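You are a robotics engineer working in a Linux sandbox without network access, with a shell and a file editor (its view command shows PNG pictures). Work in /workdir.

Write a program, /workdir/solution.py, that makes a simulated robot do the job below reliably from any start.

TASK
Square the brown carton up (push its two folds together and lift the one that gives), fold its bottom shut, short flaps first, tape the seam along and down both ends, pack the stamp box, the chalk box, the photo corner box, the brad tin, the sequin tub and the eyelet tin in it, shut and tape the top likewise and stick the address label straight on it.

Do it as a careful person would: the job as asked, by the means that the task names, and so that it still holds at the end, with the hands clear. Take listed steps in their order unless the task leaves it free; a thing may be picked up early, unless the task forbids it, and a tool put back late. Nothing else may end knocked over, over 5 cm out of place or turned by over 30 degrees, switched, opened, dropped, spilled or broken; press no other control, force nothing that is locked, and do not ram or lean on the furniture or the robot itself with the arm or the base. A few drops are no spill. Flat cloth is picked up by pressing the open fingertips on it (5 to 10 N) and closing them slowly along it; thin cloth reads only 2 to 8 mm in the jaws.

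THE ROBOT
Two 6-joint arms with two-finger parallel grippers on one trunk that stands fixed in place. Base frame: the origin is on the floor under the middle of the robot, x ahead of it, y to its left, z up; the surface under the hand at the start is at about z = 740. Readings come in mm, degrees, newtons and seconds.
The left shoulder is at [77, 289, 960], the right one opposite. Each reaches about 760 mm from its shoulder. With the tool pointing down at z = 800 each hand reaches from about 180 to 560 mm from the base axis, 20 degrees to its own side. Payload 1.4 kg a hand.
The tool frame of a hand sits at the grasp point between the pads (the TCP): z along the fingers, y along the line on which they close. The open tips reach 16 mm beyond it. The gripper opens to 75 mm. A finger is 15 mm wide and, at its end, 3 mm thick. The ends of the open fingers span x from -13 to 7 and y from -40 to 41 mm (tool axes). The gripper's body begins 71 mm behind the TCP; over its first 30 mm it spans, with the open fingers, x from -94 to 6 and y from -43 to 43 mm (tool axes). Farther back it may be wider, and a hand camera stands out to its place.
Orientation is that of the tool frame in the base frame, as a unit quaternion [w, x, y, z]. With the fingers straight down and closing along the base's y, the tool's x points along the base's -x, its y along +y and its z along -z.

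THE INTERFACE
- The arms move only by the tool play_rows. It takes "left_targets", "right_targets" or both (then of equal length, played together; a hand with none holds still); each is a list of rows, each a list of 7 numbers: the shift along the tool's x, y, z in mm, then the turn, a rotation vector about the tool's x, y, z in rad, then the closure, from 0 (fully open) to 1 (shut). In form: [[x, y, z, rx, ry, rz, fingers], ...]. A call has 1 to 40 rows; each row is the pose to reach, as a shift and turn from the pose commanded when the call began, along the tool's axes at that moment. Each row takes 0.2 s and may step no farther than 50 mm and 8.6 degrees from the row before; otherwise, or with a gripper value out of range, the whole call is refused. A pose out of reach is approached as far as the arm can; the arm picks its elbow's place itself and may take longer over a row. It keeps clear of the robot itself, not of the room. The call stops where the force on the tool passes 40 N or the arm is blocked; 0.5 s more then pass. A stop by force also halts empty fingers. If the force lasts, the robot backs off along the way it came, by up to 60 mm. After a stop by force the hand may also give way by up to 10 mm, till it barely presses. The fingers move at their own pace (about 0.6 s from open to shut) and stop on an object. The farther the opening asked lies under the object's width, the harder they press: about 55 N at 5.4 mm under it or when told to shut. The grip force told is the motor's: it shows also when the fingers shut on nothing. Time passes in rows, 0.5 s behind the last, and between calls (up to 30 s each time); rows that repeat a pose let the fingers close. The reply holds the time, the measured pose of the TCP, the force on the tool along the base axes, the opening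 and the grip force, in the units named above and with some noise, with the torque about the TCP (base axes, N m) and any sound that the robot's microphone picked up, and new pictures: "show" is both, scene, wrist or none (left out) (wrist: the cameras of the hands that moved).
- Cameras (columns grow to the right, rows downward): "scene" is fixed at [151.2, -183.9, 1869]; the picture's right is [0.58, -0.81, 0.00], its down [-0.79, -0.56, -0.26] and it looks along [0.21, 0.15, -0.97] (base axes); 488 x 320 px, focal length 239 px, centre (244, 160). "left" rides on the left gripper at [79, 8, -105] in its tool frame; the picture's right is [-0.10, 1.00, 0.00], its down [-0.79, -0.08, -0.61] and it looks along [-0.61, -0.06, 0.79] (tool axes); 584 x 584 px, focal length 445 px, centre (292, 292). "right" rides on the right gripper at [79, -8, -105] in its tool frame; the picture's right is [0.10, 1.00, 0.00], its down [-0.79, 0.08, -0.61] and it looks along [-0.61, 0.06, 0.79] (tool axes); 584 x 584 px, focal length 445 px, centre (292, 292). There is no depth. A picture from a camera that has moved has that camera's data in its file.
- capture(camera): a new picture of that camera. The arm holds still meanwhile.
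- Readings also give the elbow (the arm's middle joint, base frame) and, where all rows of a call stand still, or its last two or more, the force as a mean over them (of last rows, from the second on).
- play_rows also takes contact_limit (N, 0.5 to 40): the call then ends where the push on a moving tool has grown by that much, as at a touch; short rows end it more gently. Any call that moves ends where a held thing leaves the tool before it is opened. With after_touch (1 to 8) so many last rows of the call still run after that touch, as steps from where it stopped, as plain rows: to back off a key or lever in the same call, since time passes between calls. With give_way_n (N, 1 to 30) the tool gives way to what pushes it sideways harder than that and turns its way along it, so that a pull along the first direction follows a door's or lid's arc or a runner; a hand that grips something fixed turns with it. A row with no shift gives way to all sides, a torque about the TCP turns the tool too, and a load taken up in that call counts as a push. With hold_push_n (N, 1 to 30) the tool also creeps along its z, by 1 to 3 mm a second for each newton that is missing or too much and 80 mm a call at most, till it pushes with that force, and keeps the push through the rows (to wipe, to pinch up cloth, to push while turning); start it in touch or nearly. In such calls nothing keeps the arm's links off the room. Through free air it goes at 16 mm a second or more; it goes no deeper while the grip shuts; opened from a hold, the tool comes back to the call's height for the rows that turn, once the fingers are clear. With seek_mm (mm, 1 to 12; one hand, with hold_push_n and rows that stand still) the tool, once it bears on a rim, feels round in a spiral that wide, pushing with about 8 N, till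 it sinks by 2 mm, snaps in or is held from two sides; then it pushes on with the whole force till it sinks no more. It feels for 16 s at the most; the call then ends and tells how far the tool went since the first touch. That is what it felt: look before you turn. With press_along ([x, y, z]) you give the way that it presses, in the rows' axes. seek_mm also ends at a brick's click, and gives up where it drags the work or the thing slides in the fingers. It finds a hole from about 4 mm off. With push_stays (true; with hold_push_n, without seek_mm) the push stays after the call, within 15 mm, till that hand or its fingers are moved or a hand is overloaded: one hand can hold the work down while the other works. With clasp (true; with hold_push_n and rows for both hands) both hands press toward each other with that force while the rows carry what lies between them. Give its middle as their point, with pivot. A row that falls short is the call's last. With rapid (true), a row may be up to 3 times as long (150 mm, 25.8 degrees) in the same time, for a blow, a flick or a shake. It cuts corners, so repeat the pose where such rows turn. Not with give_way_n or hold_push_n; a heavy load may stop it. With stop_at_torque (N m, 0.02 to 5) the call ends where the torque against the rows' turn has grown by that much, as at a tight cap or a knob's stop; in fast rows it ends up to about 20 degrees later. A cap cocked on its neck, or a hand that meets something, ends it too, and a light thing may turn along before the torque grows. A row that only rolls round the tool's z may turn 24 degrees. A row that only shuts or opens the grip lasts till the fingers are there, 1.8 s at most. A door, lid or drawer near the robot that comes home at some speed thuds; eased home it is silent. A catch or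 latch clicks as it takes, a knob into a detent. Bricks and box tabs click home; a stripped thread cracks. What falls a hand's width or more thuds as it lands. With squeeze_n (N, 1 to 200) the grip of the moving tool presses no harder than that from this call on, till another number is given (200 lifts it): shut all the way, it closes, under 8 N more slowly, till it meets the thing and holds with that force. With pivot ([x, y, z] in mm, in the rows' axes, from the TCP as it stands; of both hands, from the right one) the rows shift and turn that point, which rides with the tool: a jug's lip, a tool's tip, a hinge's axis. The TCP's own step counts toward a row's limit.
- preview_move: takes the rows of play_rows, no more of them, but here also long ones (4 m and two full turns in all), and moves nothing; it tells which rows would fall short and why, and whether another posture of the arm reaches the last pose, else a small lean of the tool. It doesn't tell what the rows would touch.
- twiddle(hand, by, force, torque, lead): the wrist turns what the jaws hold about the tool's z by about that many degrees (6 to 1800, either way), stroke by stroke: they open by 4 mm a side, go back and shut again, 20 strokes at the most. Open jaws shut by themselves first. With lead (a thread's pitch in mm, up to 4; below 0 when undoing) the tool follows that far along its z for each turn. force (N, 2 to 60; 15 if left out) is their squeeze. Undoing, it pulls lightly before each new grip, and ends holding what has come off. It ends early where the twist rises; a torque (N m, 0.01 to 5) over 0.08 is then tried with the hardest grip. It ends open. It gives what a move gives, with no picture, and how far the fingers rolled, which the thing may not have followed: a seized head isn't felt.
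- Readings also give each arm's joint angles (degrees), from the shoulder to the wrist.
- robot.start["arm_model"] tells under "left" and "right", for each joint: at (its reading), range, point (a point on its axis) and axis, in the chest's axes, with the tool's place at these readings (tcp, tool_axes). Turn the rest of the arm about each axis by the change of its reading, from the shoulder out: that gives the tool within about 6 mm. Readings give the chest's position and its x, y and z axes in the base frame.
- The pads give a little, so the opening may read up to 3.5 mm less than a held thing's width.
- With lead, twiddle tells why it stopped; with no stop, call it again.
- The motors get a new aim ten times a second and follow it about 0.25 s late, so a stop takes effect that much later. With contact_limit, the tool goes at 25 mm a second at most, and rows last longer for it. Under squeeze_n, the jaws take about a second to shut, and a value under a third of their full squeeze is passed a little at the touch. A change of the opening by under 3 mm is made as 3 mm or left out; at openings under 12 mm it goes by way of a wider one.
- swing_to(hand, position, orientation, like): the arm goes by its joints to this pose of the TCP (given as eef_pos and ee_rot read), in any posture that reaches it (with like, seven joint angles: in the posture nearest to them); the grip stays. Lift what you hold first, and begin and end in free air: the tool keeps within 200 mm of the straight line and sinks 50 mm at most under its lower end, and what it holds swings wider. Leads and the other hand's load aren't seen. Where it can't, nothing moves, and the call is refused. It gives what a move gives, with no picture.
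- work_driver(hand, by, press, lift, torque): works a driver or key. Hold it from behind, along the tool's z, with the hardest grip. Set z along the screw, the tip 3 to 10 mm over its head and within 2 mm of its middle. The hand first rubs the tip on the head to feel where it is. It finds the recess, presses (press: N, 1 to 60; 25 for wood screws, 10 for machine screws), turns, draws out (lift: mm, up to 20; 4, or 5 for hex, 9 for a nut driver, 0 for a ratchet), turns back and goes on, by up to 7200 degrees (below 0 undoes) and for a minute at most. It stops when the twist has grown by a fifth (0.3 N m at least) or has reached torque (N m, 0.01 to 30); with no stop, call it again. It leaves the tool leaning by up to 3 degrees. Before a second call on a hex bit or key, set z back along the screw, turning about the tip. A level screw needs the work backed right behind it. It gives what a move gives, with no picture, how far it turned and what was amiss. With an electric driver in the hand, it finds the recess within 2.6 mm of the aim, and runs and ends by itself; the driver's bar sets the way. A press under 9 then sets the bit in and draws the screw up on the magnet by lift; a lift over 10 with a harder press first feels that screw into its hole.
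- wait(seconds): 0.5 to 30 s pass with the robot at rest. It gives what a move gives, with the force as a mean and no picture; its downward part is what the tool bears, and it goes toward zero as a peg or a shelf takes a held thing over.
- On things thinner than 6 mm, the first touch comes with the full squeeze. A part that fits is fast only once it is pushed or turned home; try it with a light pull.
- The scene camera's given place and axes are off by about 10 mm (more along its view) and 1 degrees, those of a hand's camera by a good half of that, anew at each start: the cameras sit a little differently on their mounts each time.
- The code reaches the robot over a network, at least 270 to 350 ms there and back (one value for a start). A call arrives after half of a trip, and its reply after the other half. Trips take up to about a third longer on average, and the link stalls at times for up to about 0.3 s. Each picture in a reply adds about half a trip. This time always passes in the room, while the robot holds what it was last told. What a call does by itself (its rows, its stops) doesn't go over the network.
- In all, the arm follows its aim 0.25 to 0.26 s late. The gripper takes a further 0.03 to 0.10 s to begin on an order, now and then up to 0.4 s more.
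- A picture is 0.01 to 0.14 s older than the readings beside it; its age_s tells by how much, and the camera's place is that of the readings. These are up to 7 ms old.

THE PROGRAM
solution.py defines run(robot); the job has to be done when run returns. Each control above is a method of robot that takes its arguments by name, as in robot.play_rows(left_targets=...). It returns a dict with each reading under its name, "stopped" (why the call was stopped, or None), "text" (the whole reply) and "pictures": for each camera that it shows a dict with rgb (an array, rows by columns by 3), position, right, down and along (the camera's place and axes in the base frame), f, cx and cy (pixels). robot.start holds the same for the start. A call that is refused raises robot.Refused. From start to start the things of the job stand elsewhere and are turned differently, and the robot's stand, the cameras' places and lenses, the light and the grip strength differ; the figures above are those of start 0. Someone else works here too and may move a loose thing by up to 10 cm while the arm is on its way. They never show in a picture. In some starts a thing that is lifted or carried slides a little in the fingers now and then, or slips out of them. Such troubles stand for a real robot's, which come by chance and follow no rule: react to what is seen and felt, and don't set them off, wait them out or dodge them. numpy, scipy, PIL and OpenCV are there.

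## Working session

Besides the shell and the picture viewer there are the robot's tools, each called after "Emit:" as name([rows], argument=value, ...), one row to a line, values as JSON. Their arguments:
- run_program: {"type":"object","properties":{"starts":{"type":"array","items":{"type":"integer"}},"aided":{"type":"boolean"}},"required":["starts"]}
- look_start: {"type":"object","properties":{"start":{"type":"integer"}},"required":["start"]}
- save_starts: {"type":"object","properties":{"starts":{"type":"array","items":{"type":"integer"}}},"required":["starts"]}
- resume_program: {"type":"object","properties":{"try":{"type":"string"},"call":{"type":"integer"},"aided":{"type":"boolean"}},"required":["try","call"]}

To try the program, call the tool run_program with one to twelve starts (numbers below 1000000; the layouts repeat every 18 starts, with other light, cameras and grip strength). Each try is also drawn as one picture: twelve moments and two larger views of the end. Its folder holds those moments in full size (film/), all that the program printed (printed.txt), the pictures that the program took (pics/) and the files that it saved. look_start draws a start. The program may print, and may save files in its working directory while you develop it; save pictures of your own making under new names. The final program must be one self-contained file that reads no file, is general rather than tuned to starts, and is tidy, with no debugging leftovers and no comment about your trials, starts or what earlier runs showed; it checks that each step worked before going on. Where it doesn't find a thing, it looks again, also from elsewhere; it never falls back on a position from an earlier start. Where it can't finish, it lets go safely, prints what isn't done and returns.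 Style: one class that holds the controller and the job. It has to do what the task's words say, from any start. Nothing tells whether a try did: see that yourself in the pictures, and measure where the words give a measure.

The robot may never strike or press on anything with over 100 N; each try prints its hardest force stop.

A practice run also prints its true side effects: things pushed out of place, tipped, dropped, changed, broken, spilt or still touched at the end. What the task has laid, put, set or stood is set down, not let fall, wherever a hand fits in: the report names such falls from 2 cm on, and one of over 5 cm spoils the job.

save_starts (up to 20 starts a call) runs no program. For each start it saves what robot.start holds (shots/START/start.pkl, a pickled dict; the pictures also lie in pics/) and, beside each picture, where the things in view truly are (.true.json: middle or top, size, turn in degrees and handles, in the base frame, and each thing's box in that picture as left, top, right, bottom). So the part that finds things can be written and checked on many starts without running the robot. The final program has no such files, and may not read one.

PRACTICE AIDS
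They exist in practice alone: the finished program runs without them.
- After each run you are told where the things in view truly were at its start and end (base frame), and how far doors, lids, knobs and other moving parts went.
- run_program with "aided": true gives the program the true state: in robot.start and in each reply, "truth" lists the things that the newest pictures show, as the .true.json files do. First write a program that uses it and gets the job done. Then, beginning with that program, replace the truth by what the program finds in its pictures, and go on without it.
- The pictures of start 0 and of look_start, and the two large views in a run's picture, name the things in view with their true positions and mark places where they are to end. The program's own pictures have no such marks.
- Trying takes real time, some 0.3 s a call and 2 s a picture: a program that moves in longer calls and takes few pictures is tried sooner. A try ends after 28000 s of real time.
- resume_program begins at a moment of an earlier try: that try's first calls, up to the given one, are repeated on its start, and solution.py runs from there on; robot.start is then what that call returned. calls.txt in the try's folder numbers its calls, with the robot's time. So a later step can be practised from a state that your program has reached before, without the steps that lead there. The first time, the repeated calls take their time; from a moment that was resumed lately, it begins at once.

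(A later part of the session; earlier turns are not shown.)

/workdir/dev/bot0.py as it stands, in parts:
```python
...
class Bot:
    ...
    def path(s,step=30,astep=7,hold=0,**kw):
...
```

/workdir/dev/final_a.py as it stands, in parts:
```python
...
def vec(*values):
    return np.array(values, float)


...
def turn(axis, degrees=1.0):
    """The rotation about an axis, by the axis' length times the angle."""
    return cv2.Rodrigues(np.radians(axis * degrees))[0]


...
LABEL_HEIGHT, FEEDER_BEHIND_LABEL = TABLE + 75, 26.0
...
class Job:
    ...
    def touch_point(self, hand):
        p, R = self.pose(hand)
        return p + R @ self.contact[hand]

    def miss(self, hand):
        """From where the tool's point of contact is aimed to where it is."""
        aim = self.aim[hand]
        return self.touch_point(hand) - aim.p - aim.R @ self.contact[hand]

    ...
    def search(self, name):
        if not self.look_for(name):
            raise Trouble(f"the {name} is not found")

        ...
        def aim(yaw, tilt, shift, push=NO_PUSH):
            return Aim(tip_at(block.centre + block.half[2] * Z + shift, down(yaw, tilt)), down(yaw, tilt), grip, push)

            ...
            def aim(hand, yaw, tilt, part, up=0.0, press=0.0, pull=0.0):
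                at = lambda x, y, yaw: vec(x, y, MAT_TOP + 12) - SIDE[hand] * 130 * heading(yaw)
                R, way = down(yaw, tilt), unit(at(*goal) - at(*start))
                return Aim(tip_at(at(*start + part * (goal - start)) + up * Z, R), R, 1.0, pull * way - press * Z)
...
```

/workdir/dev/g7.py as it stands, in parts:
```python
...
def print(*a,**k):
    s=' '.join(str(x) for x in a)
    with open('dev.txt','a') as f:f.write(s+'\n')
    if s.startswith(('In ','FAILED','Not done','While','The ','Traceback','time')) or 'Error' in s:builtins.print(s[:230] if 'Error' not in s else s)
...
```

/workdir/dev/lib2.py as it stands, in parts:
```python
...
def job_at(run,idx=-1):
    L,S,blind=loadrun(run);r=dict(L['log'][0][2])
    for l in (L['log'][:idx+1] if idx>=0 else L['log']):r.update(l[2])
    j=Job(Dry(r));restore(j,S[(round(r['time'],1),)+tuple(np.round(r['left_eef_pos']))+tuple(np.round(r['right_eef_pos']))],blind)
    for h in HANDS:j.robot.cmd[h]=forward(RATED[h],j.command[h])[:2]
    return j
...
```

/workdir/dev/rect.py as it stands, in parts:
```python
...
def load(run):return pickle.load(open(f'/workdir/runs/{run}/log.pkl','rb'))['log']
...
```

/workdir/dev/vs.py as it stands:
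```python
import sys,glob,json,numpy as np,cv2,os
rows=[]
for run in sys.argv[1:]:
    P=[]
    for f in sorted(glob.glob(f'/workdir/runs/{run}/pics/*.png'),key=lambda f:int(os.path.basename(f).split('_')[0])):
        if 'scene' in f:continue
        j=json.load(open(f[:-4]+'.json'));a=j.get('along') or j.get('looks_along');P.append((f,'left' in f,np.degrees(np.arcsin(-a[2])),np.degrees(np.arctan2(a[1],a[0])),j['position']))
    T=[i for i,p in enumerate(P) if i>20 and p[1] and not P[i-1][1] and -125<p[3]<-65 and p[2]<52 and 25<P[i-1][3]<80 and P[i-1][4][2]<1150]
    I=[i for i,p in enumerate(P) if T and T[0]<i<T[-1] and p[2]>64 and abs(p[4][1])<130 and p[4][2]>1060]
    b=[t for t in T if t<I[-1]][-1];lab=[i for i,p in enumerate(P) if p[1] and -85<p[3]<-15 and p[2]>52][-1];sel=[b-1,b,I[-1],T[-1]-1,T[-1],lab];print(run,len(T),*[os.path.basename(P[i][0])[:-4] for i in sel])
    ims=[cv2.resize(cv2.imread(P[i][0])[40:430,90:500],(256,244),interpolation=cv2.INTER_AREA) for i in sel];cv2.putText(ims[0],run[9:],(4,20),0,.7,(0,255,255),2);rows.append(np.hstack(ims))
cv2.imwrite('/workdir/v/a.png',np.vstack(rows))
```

```bash
cd /workdir/dev; grep -n "def look(" -A26 ../src/e_look.py; python - <<'EOF'
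import sys,glob,json,numpy as np,os
o=[]
for f in sorted(glob.glob(f'/workdir/runs/140_start94/pics/*.png'),key=lambda f:int(os.path.basename(f).split('_')[0])):
    if 'scene' in f:continue
    j=json.load(open(f[:-4]+'.json'));a=j['along'];n=int(os.path.basename(f).split('_')[0]);el=np.degrees(np.arcsin(-a[2]));az=np.degrees(np.arctan2(a[1],a[0]))
    if n>300 and not(abs(abs(az)-50)<14 and abs(el-55)<9):o.append(f"{n}{os.path.basename(f).split('_')[1][0]} {el:.0f} {az:.0f} z{j['position'][2]:.0f}")
print('; '.join(o))
EOF
```

```text
34:    def look(self, hand, *sight):
35-        self.face(hand, *sight)
36-        return self.snap(hand)
37-
38-    def mask(self, view, colours):
39-        """The pixels of a view that have one of the colours."""
40-        if not view.masks:
41-            red, blue, bright = tints(view.rgb)
42-            red, blue = red - self.cast[view.hand][0], blue - self.cast[view.hand][1]
43-            strength, direction = np.hypot(red, blue), np.degrees(np.arctan2(blue, red))
44-            for name, (least, most, way, tolerance) in COLOURS.items():
45-                view.masks[name] = (strength > least) & (strength < most) & (np.abs(wrap(direction - way)) < tolerance) & (bright > 25)
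46-            lit = np.percentile(bright[~self.blind[view.hand]], 75)
47-            view.masks["paper"] = (strength < 9) & (bright > 0.68 * lit)
48-            view.masks["slate"] = (strength < 14) & (bright < 0.48 * lit)
49-            view.masks["glare"] = view.rgb.min(axis=2) > 247
50-        return np.any([view.masks[name] for name in colours], axis=0)
51-
52-    def redness_at(self, view, points, normals):
53-        """The red tint at some points of surfaces; nan where the view does not show them."""
54-        eye, axes = self.camera(view)
55-        (f, cx, cy), seen = view.lens, (points - eye) @ axes
56-        where = (seen[:, :2] / seen[:, 2:] * f + [cx - 0.5, cy - 0.5]).T[::-1]
57-        red = np.where(self.blind[view.hand], np.nan, tints(view.rgb)[0])
58-        rays = (points - eye) / np.linalg.norm(seen, axis=1)[:, None]
59-        shown = ((rays * normals).sum(axis=1) < -0.2) & self.unhidden(view, rays, ("box", "leaflet", "gun", "feeder", *ITEMS)) & (seen[:, 2] > 0)
60-        return np.where(shown, ndimage.map_coordinates(red, where, order=0, cval=np.nan), np.nan)
336l 40 -61 z1179; 337r 35 59 z1149; 347l 36 -13 z1180; 349l 53 -90 z935; 386l 36 -59 z1161; 387r 32 59 z1141; 398l 36 -58 z1161; 399r 36 63 z1156; 407l 33 -56 z1151; 409l 41 -9 z1207; 411l 53 -90 z935; 464l 32 -56 z1154; 465r 34 61 z1151; 467r 41 50 z1113; 469l 32 -104 z1074; 483l 30 -55 z1149; 484r 40 65 z1169; 497r 34 58 z1139; 508l 39 -52 z1124; 509r 41 57 z1115; 522l 39 -52 z1122; 523r 40 56 z1115; 528r 27 -112 z893; 545r 26 -26 z884; 562r 41 65 z928; 564r 41 57 z931; 581r 13 -6 z860; 597r 41 94 z925; 599r 41 83 z934; 617l 8 69 z858; 656l 32 -52 z1096; 657r 41 57 z1116; 672l 39 -52 z1123; 673r 40 56 z1116; 685l 28 -52 z1067; 686r 39 57 z1114; 705l 38 -51 z1123; 706r 39 56 z1114; 721l 42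 -54 z1130; 722r 39 56 z1112; 731l 41 -54 z1126; 734l 40 -15 z1133; 736l 53 -89 z935; 785l 42 -54 z1134; 786r 39 58 z1110; 788r 40 56 z1032; 790l 31 -96 z995; 795l 46 -57 z1098; 798r 52 -31 z1061; 839l 57 -64 z1116; 844l 51 87 z933
```

```bash
cd /workdir/dev; sed -i 's/p\[2\]>64 and abs(p\[4\]\[1\])<130 and p\[4\]\[2\]>1060\]/p[2]>50 and p[4][2]>1030]/; s/and p\[2\]>52\]\[-1\]/and p[2]>48][-1]/' vs.py; python vs.py 140_start91 140_start94 140_start102 140_start107
```

```text
140_start91 3 422_right 424_left 610_right 821_right 823_left 904_left
140_start94 2 467_right 469_left 636_right 788_right 790_left 839_left
140_start102 6 722_right 724_left 732_left 788_right 790_left 839_left
140_start107 5 334_right 336_left 532_right 730_right 732_left 782_left
```

View /workdir/v/a.png

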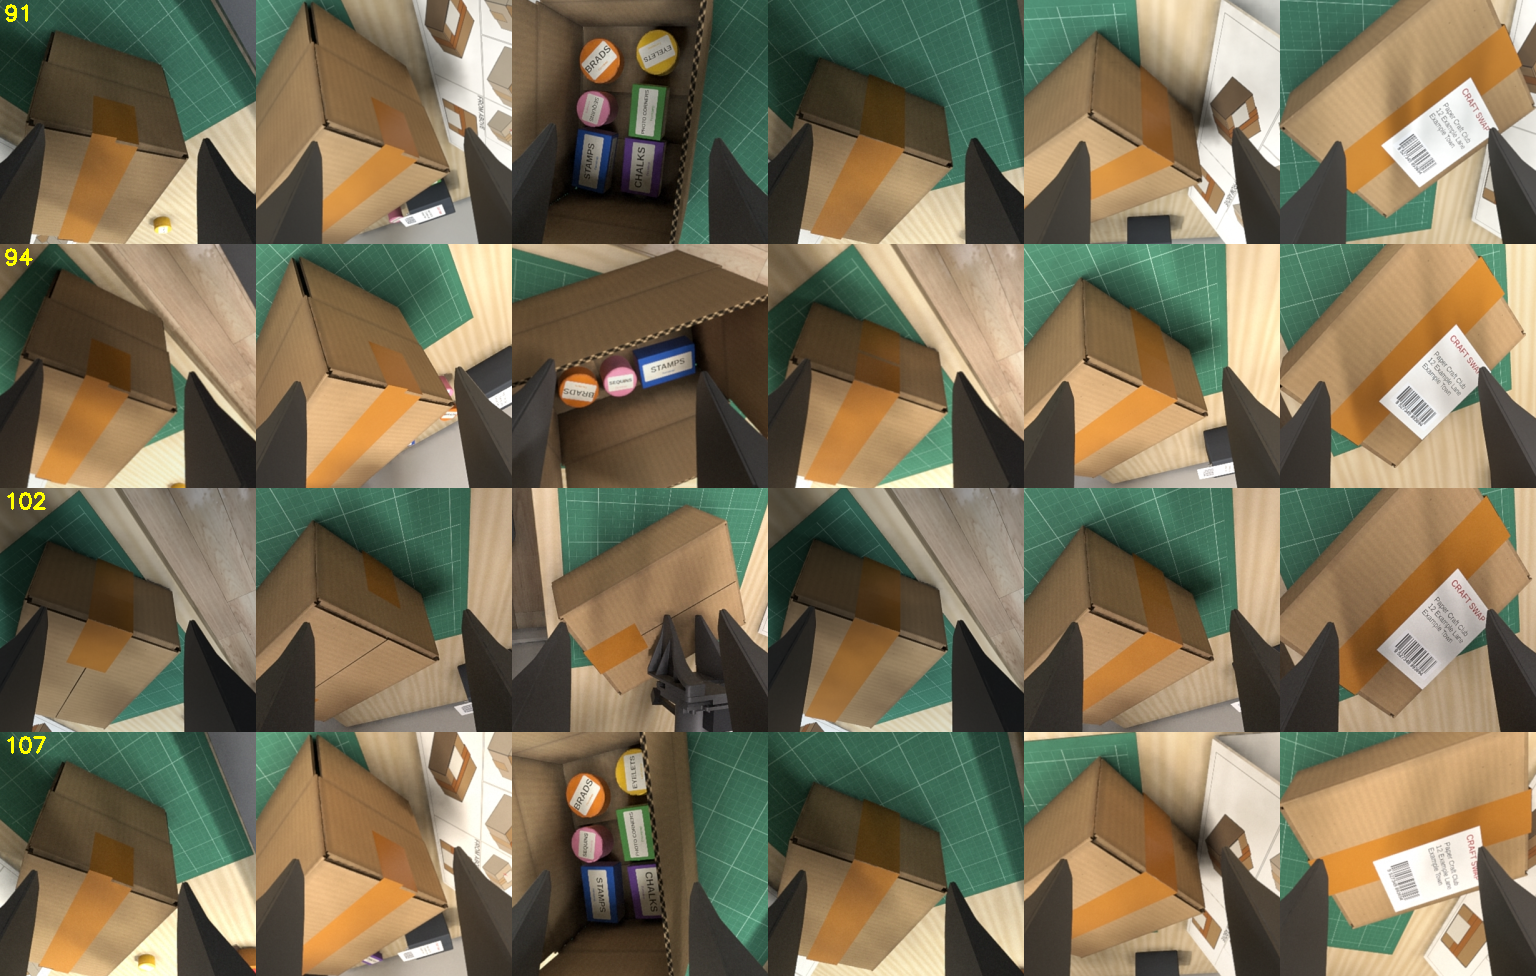

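```bash
cd /workdir/dev; python - <<'EOF'
s=open('vs.py').read()
s=s.replace("p[2]>50 and p[4][2]>1030]","p[2]>50 and p[4][2]>1030 and colourful(p[0])>600]")
s=s.replace("rows=[]","rows=[]\ndef colourful(f):\n    h=cv2.cvtColor(cv2.imread(f)[40:430,90:500],cv2.COLOR_BGR2HSV);return ((h[...,0]>102)&(h[...,0]<172)&(h[...,1]>110)&(h[...,2]>35)).sum()")
s=s.replace("I[-1],T[-1]-1","max(I[-2:],key=lambda i:colourful(P[i][0])),T[-1]-1")
open('vs.py','w').write(s)
EOF
python vs.py 140_start102 140_start106 140_start105 140_start104 140_start103; cp ../v/a.png ../v/b.png; python vs.py 140_start97 140_start98 140_start96 140_start95; grep -h "^  label \[" ../runs/13[017]_*/dev.txt | uniq | tr -d 'label' | tr -s ' ' | paste -sd' ' | cut -c1-1500
```

```text
140_start102 6 375_right 377_left 372_left 788_right 790_left 839_left
140_start106 2 331_right 333_left 547_left 705_right 707_left 756_left
140_start105 2 364_right 366_left 560_left 720_right 722_left 773_left
140_start104 2 421_right 423_left 586_right 738_right 740_left 789_left
140_start103 4 405_right 407_left 569_left 725_right 727_left 778_left
140_start97 2 402_right 404_left 418_left 745_right 747_left 796_left
140_start98 2 377_right 380_left 554_right 706_right 708_left 757_left
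 [ 8.2 -35.2 2.4]  [ 8.1 -35.8 2. ]  [ 4.1 -33.3 1.5]  [ 4. -33.3 0.8]  [ 3.6 -36. -0.2]  [ 4.1 -36.8 -0.5]  [ -0.9 -37.4 -0.4]  [ -1.3 -36.8 -0.6]  [ -2.8 -40.8 -1.4]  [ -2.9 -40.6 -1.7]  [ -0.1 -39. -0. ]  [ -0.4 -39.2 -0.2]  [ -6.8 -39.2 -1.3]  [ -7.3 -39.9 -1.3]  [ -1.1 -39.9 0.5]  [ -1.5 -39.7 0.4]  [ -0.5 -41.8 -2.5]  [ -0.7 -41.3 -2.8]  [ -5.3 -39.1 -0.2]  [ -5.8 -39.9 -0.3]  [ 5. -36.8 2.9]  [ 5.3 -36.5 2.6]  [ -1.3 -34.9 1.7]  [ -1.6 -35. 1.5]  [ 1.1 -30.4 3.6]  [ 1.3 -31.1 3.3]  [ -4.6 -39. -0.2]  [ -4. -39.7 -0.4]  [ -4.8 -40.7 -0.9]  [ -5.2 -41. -1.2]  [ -5. -43.7 0.1]  [ -4.8 -43.6 -0.1]  [ -0.1 -35.5 -0.5]  [ 0.7 -35. -0.5]  [ -3.4 -34.2 -0.8]  [ -4. -34.9 -0.8]  [ -5.4 -41.8 -0.5]  [ -5.6 -42. -0.8]  [ -0.6 -36.4 0.1]  [ -0.8 -37.3 -0.1]  [ -5.3 -39.4 -0.5]  [ -5.6 -39.8 -0.6]  [ -5.4 -37.4 -0.4]  [ -5.6 -37.3 -0.3]Traceback (most recent call last):
  File "/workdir/dev/vs.py", line 12, in <module>
    b=[t for t in T if t<I[-1]][-1];lab=[i for i,p in enumerate(P) if p[1] and -85<p[3]<-15 and p[2]>48][-1];sel=[b-1,b,max(I[-2:],key=lambda i:colourful(P[i][0])),T[-1]-1,T[-1],lab];print(run,len(T),*[os.path.basename(P[i][0])[:-4] for i in sel])
                         ~^^^^
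IndexError: list index out of range
```

View /workdir/v/b.png

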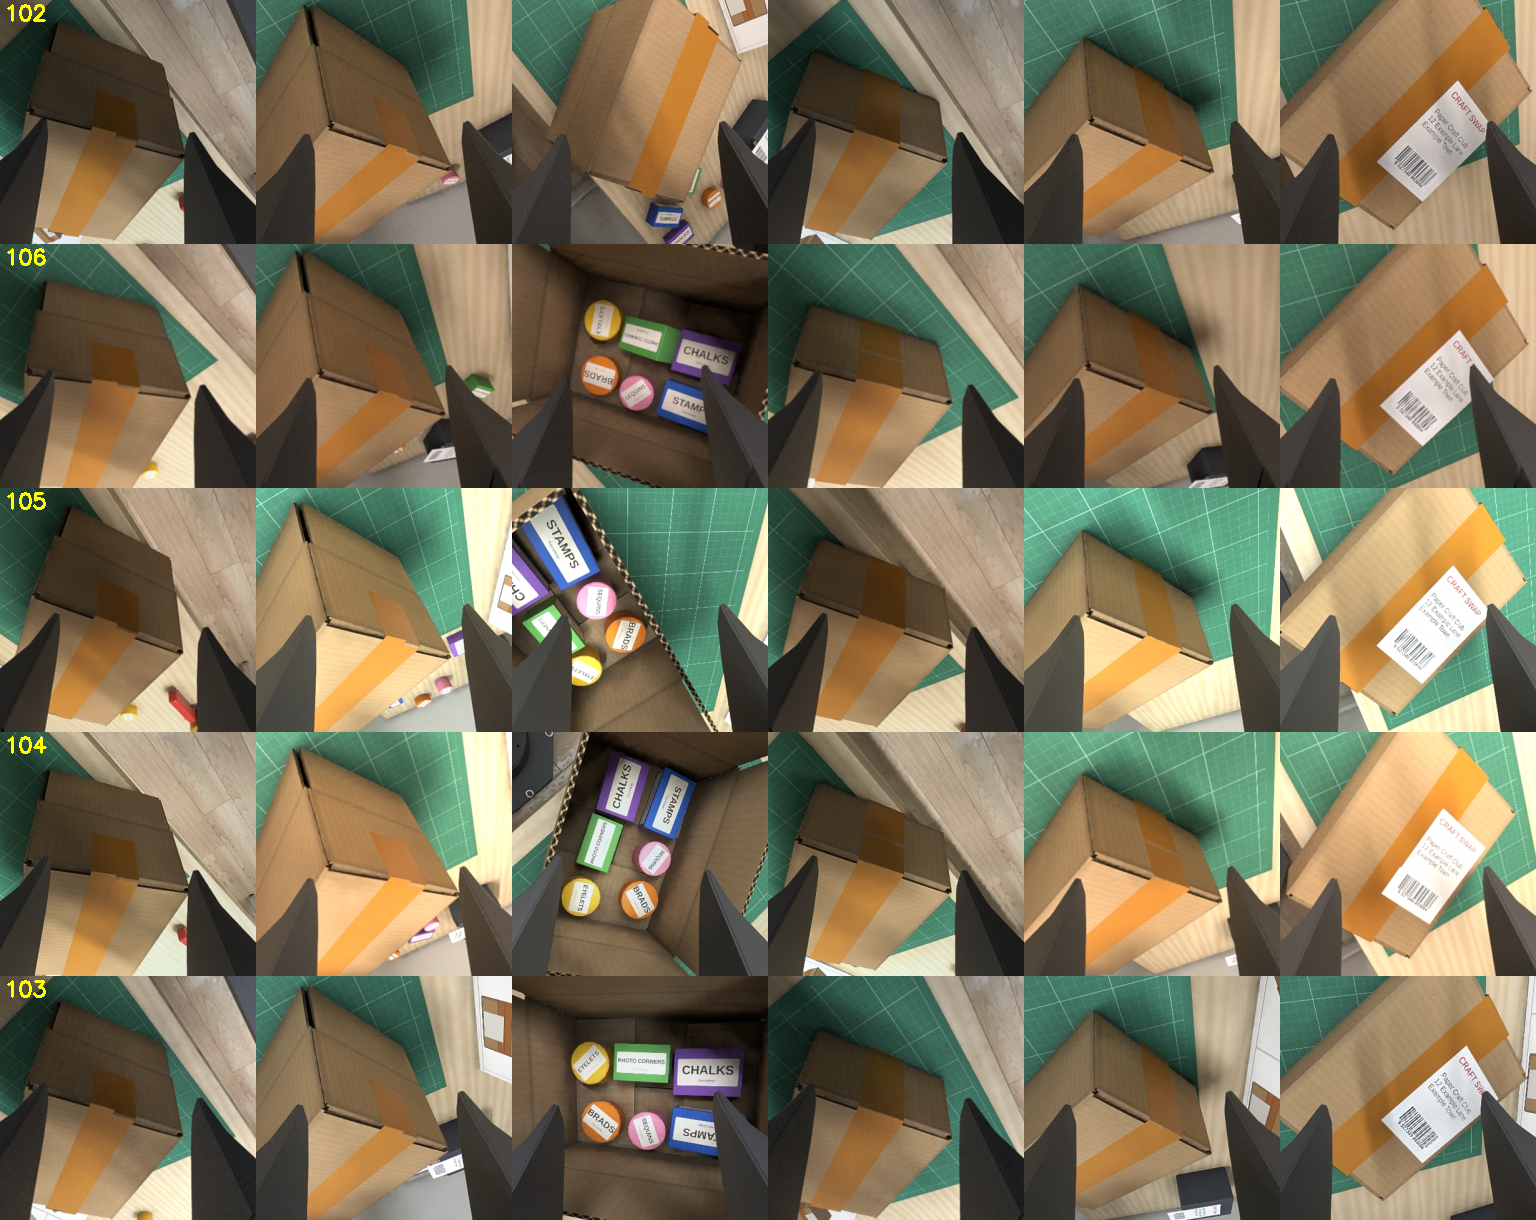

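```bash
cd /workdir/dev; python - <<'EOF'
s=open('vs.py').read()
s=s.replace("I=[i for i,p in enumerate(P) if T and T[0]<i<T[-1] and p[2]>50 and p[4][2]>1030 and colourful(p[0])>600]","low=[i for i,p in enumerate(P) if i>T[0] and p[4][2]<1000 and not(p[1] and p[3]<-60) and i<T[-1]];k=[i for i in low if i<T[-1]-8][-1];I=[k+1,k+2]")
open('vs.py','w').write(s)
EOF
python vs.py 140_start97 140_start98 140_start96 140_start95 140_start102 140_start94; python - <<'EOF'
import glob,json,numpy as np,cv2
best=[]
for f in glob.glob('/workdir/runs/140_start103/pics/*_left.png')+glob.glob('/workdir/runs/140_start103/pics/*_right.png'):
    im=cv2.imread(f);h=cv2.cvtColor(im,cv2.COLOR_BGR2HSV);best.append((((h[...,1]<25)&(h[...,2]>170)).sum(),f))
best.sort(reverse=True);print(best[:3]);cv2.imwrite('/workdir/v/b.png',np.hstack([cv2.imread(f) for _,f in best[:2]]))
EOF
```

```text
140_start97 2 402_right 404_left 591_left 745_right 747_left 796_left
140_start98 2 377_right 380_left 554_right 706_right 708_left 757_left
140_start96 2 352_right 354_left 530_right 683_right 685_left 734_left
140_start95 3 401_right 403_left 581_right 742_right 744_left 793_left
140_start102 6 375_right 377_left 555_right 788_right 790_left 839_left
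140_start94 2 467_right 469_left 636_right 788_right 790_left 839_left
[(np.int64(78957), '/workdir/runs/140_start103/pics/552_left.png'), (np.int64(70107), '/workdir/runs/140_start103/pics/019_left.png'), (np.int64(46352), '/workdir/runs/140_start103/pics/261_left.png')]
```

View /workdir/v/a.png

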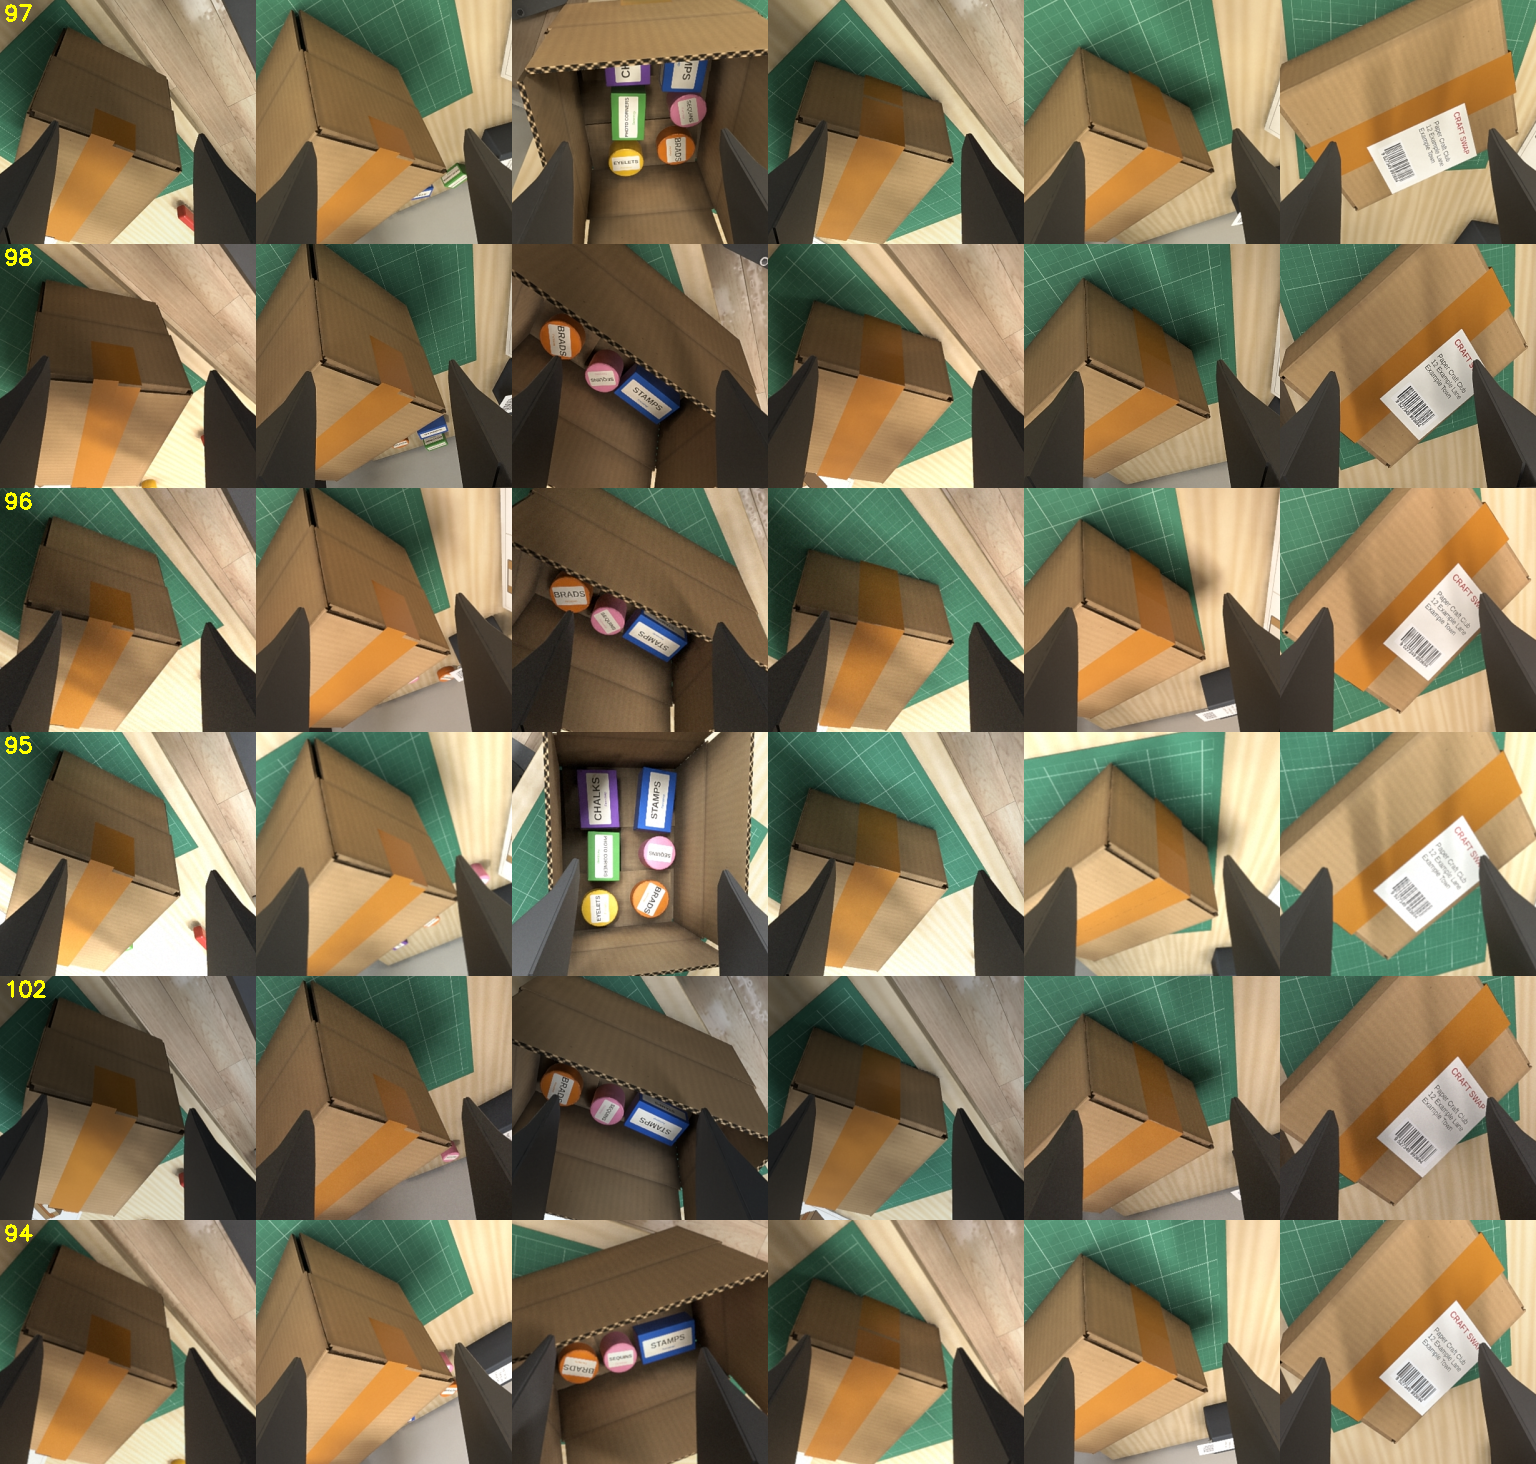

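View /workdir/v/b.png

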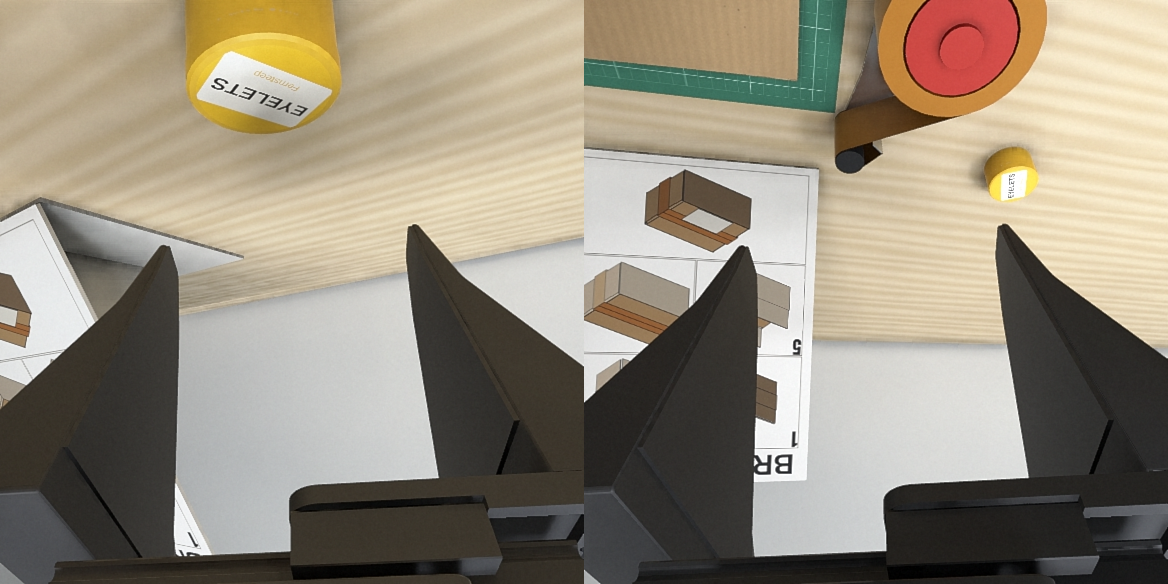

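```bash
cd /workdir/dev; cat > c24.py <<'EOF'
exec(open('lib2.py').read())
import re,os
_ld=loadrun
for d in sorted(glob.glob('/workdir/runs/13[017]_*')):
    run=os.path.basename(d);t=open(d+'/dev.txt').read();m=re.search(r'stick_label (\d+)-(\d+)',t)
    if not m:continue
    X_=_ld(run);loadrun=lambda r:X_;L=X_[0];a,b=int(m[1]),int(m[2])
    n=[n for n in range(a,b) if L['log'][n][1].get('squeeze_n')==200 and 'right_targets' in L['log'][n][1]][0]
    j=job_at(run,n-1);k=job_at(run,n);T={x['name']:x for l in L['log'][:n] for x in l[2].get('truth',[])}['address label']
    R=turn(Z,j.label[2]);z=j.aim['right'].R[:,2]@R;c=np.array(T.get('centre',T.get('middle')))
    print(run[9:],'pitch %.0f swing %.0f'%(np.degrees(np.arcsin(-z[2])),np.degrees(np.arctan2(z[1],z[0]))),'miss',(j.miss('right')@R).round(1),'moved',((k.touch_point('right')-j.touch_point('right'))@R).round(1),'seen-true',((vec(*j.label[:2],LABEL_HEIGHT)-c)@R).round(1)[:2],re.findall(r'label (\[.*\])',t)[-1],'STOP'*bool(L['log'][n][2]['stopped']))
EOF
OMP_NUM_THREADS=1 python c24.py | tr -s ' '; python - <<'EOF'
import cv2,glob,numpy as np
ims=[]
for r,n in((98,554),(96,530),(102,555),(94,636)):
    f=max((f for f in glob.glob(f'/workdir/runs/140_start{r}/pics/*_left.png') if int(f.split('/')[-1][:3])<n),key=lambda f:int(f.split('/')[-1][:3]));ims.append(cv2.resize(cv2.imread(f)[:430,60:530],(282,258)))
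cv2.imwrite('/workdir/v/a.png',np.hstack(ims))
EOF
```

```text
36 pitch 32 swing -42 miss [-0.1 -0.2 1.2] moved [ 7.2 -8.6 14.4] seen-true [-2. 2.8] [ 8.1 -35.8 2. ] 
38 pitch 30 swing -35 miss [-0.3 0.2 -0.4] moved [ 5.5 -7. 12.2] seen-true [-0.1 0.6] [ 4. -33.3 0.8] 
39 pitch 35 swing 0 miss [ 0. -0. -0.6] moved [ 8.7 -3.6 11. ] seen-true [-1.8 1.2] [ 4.1 -36.8 -0.5] 
40 pitch 25 swing -0 miss [-0.6 -1.9 1.2] moved [ 3. -0.3 5.2] seen-true [-2. 0.7] [ -1.3 -36.8 -0.6] 
41 pitch 25 swing -0 miss [-0.5 1.5 -1.1] moved [ 3.3 -0.3 7. ] seen-true [0.5 1.6] [ -2.9 -40.6 -1.7] 
42 pitch 25 swing 0 miss [-1. 0.2 0.1] moved [ 4. -1.4 6.9] seen-true [0.8 1.8] [ -0.4 -39.2 -0.2] 
43 pitch 25 swing 0 miss [ 0.5 2.5 -0.4] moved [2.2 0.5 5.1] seen-true [0.4 0.9] [ -7.3 -39.9 -1.3] 
44 pitch 25 swing 0 miss [-1.8 -0.4 -2. ] moved [ 3.6 1.2 10. ] seen-true [-2.4 2.1] [ -1.5 -39.7 0.4] 
49 pitch 25 swing -6 miss [-1.5 0.1 -1.4] moved [4.9 0.8 7. ] seen-true [1.7 1.4] [ -0.7 -41.3 -2.8] 
52 pitch 25 swing 0 miss [ 1.4 -0.2 1.5] moved [2.2 0.1 5.1] seen-true [-1. 0.2] [ -5.8 -39.9 -0.3] 
54 pitch 32 swing -42 miss [ 1.5 0.8 -0.7] moved [ 6.4 -9.8 15.1] seen-true [-1.7 2.1] [ 5.3 -36.5 2.6] 
55 pitch 40 swing -0 miss [-0.4 1.7 -1.4] moved [ 8.3 -5.4 16.9] seen-true [-0.2 0.2] [ -1.6 -35. 1.5] STOP
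56 pitch 39 swing -47 miss [ 0.2 -2.2 3.3] moved [ 6.6 -7.3 14.8] seen-true [ 0.4 -0.2] [ 1.3 -31.1 3.3] 
57 pitch 35 swing -0 miss [-0.1 -0.9 1.9] moved [ 4.9 -0.5 6.6] seen-true [-1.7 1.9] [ -4. -39.7 -0.4] 
63 pitch 25 swing -0 miss [-1.1 -0.4 -1.9] moved [3.7 1.4 6.8] seen-true [-0.4 1.1] [ -5.2 -41. -1.2] 
64 pitch 25 swing 0 miss [-1.1 1.2 -1.3] moved [ 3.4 -0.6 8.7] seen-true [-0.1 0.7] [ -4.8 -43.6 -0.1] 
65 pitch 35 swing 0 miss [-1.2 1.1 -3.3] moved [ 9.8 -2.8 13.7] seen-true [-1.2 2. ] [ 0.7 -35. -0.5] 
66 pitch 25 swing -0 miss [ 0.5 -2.2 2.1] moved [ 1.6 -0.4 2.1] seen-true [-0.5 0.9] [ -4. -34.9 -0.8] 
67 pitch 25 swing -6 miss [2. 2.7 6.9] moved [-0.3 -0.6 -1.4] seen-true [1.9 1.1] [ -5.6 -42. -0.8] 
68 pitch 25 swing -0 miss [-1.2 -2.3 -3.8] moved [ 3.9 -1.1 9.9] seen-true [-1.5 1.3] [ -0.8 -37.3 -0.1] 
69 pitch 25 swing -11 miss [-0.2 1.2 -1.1] moved [ 2.6 -0.4 7.2] seen-true [2.2 2.3] [ -5.6 -39.8 -0.6] STOP
79 pitch 25 swing 0 miss [-0.6 0.1 -0.2] moved [2.3 0.4 5.6] seen-true [-0.1 0.6] [ -5.6 -37.3 -0.3] 
```

```bash
cd /workdir; cmp solution.py dev/final_a.py && echo same; cat src/*.py | cmp - solution.py && echo srcsame; wc -l solution.py; cat src/l_label.py
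```

```text
same
srcsame
2223 solution.py

    # --------------------------------------------------------------- the label

    @staticmethod
    def label_aim(point, yaw, pitch, swing, roll, grip=1.0):
        """Fingertips at a point, one over the other, on a label that points along a yaw."""
        R = turn(Z, yaw) @ turn(Y, pitch) @ turn(Z, swing) @ frame(X, roll * Y)
        return Aim(tip_at(point, R), R, grip, NO_PUSH)

    def peeling_aims(self, pitch, swing, roll):
        x, y, yaw = self.label
        lip = vec(x, y, LABEL_HEIGHT) - 33 * heading(yaw)
        return lambda along, up, grip=1.0: self.label_aim(lip + along * heading(yaw) + up * Z, yaw, pitch, swing, roll, grip)

    def laying_aims(self, across, swing, roll):
        middle, yaw = top_of(self.box) + across * heading(self.box.yaw + 90), self.box.yaw
        return lambda along, up, grip=1.0: self.label_aim(middle + along * heading(yaw) + up * Z, yaw, 30, swing, roll, grip)

    def plan_label(self):
        """The pitch for taking the label, the flap to lay it on, and the hand's swing and roll for both."""
        room, over_box = self.room("right", 0.4, ("feeder",), True), self.room("right", 1.0, ("box",), True)

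        def rooms(option):
            pitch, across, *hold = option
            peel, lay = self.peeling_aims(pitch, *hold), self.laying_aims(across, *hold)
            yield from (room(*peel(*step)) for step in ((-5, 0), (-45, 0), (-65, 100)))
            yield from (over_box(*lay(*step)) for step in ((-35, 110), (-40, 7), (-100, 30)))
        options = product(range(20, 61, 5), (-35, 35), range(-45, 46, 5), (-1, 1))
        option, room = roomiest([(0.3 * abs(way[0] - 25) + 0.25 * abs(way[2]) + 0.03 * way[1], way) for way in options], rooms, 20)
        if room < 0:
            raise Trouble("the label is out of reach")
        return option

    def find_laid_label(self):
        """The label's place on the carton's top, or None."""
        top, sheet = top_of(self.box), cuboid(*np.outer(LABEL_HALF, (-1, 1)), (0,))
        starts = [(*(top + across * heading(self.box.yaw + 90))[:2], self.box.yaw) for across in (-35, 35)]
        views = [self.look("left", top, 300, -50, 65)]
        place, quality = self.fit(views, lambda at: placed([sheet], *at, top[2]), starts, (15, 15, 8), ["paper"], ("box",), 60)
        return place if quality > 0.5 else None

    def lay_label(self):
        """Peels the label off the feeder, drapes it along a flap and lets it go while the left hand holds its other end down."""
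        self.set_box(facing(self.box, 20))
        self.rest("right")
        if self.find_laid_label() is not None:
            return
        self.rest("left")
        if not self.carrier("label"):
            self.search("feeder")
        pitch, across, *hold = self.plan_label()
        peel, lay = self.peeling_aims(pitch, *hold), self.laying_aims(across, *hold)
        if not self.carrier("label"):
            self.travel("right", *peel(-45, 0, 0.4)[:3])
            self.go("right", peel(-28, 0, 0.4), speed=60, rest=3, exact=True)
            self.go("right", peel(-6, 0, 0.4), speed=40, rest=3, exact=True)
            short = self.miss("right") @ heading(self.label[2])
            if short < -2.5:
                self.go("right", peel(short - 11, 0, 0.4), speed=30, rest=3)
            with suppress(Trouble):
                self.grip("right", 1.0, squeeze_n=200)
            axes = self.aim["right"].R.T @ turn(Z, self.label[2]) @ turn(Y, pitch)
            self.hold("right", "label", FINGERTIP, axes, LABEL_BALLS, 0.0, np.zeros(3))
            self.go("right", peel(-15, 15), peel(-42, 50), peel(-65, 100), speed=30, rest=3)
        self.travel("right", *lay(-35, 110)[:3])
        self.held["right"] = NOTHING
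        self.go("right", lay(-30, 75), speed=50, rest=3, exact=True)
        self.go("right", lay(-26, 55), lay(-33, 35), lay(-39, 18), lay(-40, 7), speed=40, rest=2)
        self.dab(top_of(self.box) + turn(Z, self.box.yaw) @ vec(35, across, 0))
        self.go("right", lay(-40, 9, 0.85), rest=4)
        self.go("right", lay(-60, 8, 0.85), lay(-80, 10, 0.85), lay(-100, 30, 0.85), speed=30, rest=2)
        self.rest("right")
        self.go("left", Aim(push=NO_PUSH), Aim(self.aim["left"].p + 40 * Z), speed=100)

    def dab(self, point):
        """Presses the left fingertips on a point of the carton's top."""
        room = self.room("left", 0.8, ("box",))
        aim = lambda lean, up, press=0.0: Aim(tip_at(point + up * Z, down(*lean)), down(*lean), 0.8, -press * Z)
        options = [(0.1 * abs(yaw + 40) + 0.2 * abs(tilt - 30), (yaw, tilt)) for yaw in range(-100, 41, 10) for tilt in range(0, 56, 5)]
        lean = roomiest(options, lambda lean: (room(*aim(lean, up)) for up in (0, 30)), 45)[0]
        self.travel("left", *aim(lean, 30)[:3])
        self.go("left", aim(lean, 4), aim(lean, 0, 5), speed=50, rest=3, exact=True)

    def stick_label(self):
        self.lay_label()
        place = self.find_laid_label()
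        if place is None:
            raise Trouble("the label is not on the carton")
        for point in placed([cuboid((42, 0, -42), (-20, 20), (0,))], *place, top_of(self.box)[2])[0]:
            self.dab(point)
            self.go("left", Aim(push=NO_PUSH), Aim(self.aim["left"].p + 35 * Z), speed=100)

    def check_label(self):
        place = self.find_laid_label()
        if place is None or abs(wrap(place[2] - self.box.yaw, 180)) > 6:
            raise Trouble("the label is not seen to lie straight")
```

View /workdir/v/a.png

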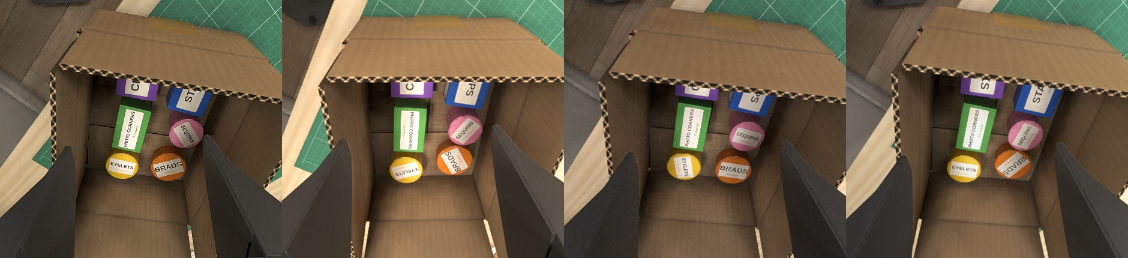

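```bash
cd /workdir; cat dev/c24.py; grep -n "LABEL_\|^FINGERTIP\|def tip_at" -A0 src/*.py | head -30; ls -d */ | head -20
```

```text
exec(open('lib2.py').read())
import re,os
_ld=loadrun
for d in sorted(glob.glob('/workdir/runs/13[017]_*')):
    run=os.path.basename(d);t=open(d+'/dev.txt').read();m=re.search(r'stick_label (\d+)-(\d+)',t)
    if not m:continue
    X_=_ld(run);loadrun=lambda r:X_;L=X_[0];a,b=int(m[1]),int(m[2])
    n=[n for n in range(a,b) if L['log'][n][1].get('squeeze_n')==200 and 'right_targets' in L['log'][n][1]][0]
    j=job_at(run,n-1);k=job_at(run,n);T={x['name']:x for l in L['log'][:n] for x in l[2].get('truth',[])}['address label']
    R=turn(Z,j.label[2]);z=j.aim['right'].R[:,2]@R;c=np.array(T.get('centre',T.get('middle')))
    print(run[9:],'pitch %.0f swing %.0f'%(np.degrees(np.arcsin(-z[2])),np.degrees(np.arctan2(z[1],z[0]))),'miss',(j.miss('right')@R).round(1),'moved',((k.touch_point('right')-j.touch_point('right'))@R).round(1),'seen-true',((vec(*j.label[:2],LABEL_HEIGHT)-c)@R).round(1)[:2],re.findall(r'label (\[.*\])',t)[-1],'STOP'*bool(L['log'][n][2]['stopped']))
src/a_geometry.py:132:FINGERTIP, LOWER_TIP = vec(0, 0, 16), vec(0, -30, 16)
--
src/a_geometry.py:199:def tip_at(point, R):
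--
src/c_things.py:56:LABEL_HALF, FEEDER_HALF = vec(57, 38), vec(59, 60, 37.5)
src/c_things.py:57:LABEL_HEIGHT, FEEDER_BEHIND_LABEL = TABLE + 75, 26.0
src/c_things.py:58:LABEL_BALLS = np.array([(x, y, z, 12) for x, z in ((20, 0), (45, -10), (65, -25), (80, -45)) for y in (-28, 0, 28)])
--
src/f_find.py:42:        solid = cuboid(*np.outer(FEEDER_HALF[:2], (-1, 1)), (TABLE, LABEL_HEIGHT))
--
src/f_find.py:48:        sheet = cuboid(*np.outer(LABEL_HALF, (-1, 1)), (LABEL_HEIGHT,))
--
src/f_find.py:52:        self.blocks["feeder label"] = Block(vec(*place[:2], LABEL_HEIGHT), turn(Z, place[2]), vec(*LABEL_HALF, 0) + 4)
--
src/l_label.py:12:        lip = vec(x, y, LABEL_HEIGHT) - 33 * heading(yaw)
--
src/l_label.py:36:        top, sheet = top_of(self.box), cuboid(*np.outer(LABEL_HALF, (-1, 1)), (0,))
--
src/l_label.py:63:            self.hold("right", "label", FINGERTIP, axes, LABEL_BALLS, 0.0, np.zeros(3))
__pycache__/
dev/
pics/
runs/
shots/
src/
src_131/
start0/
v/
```

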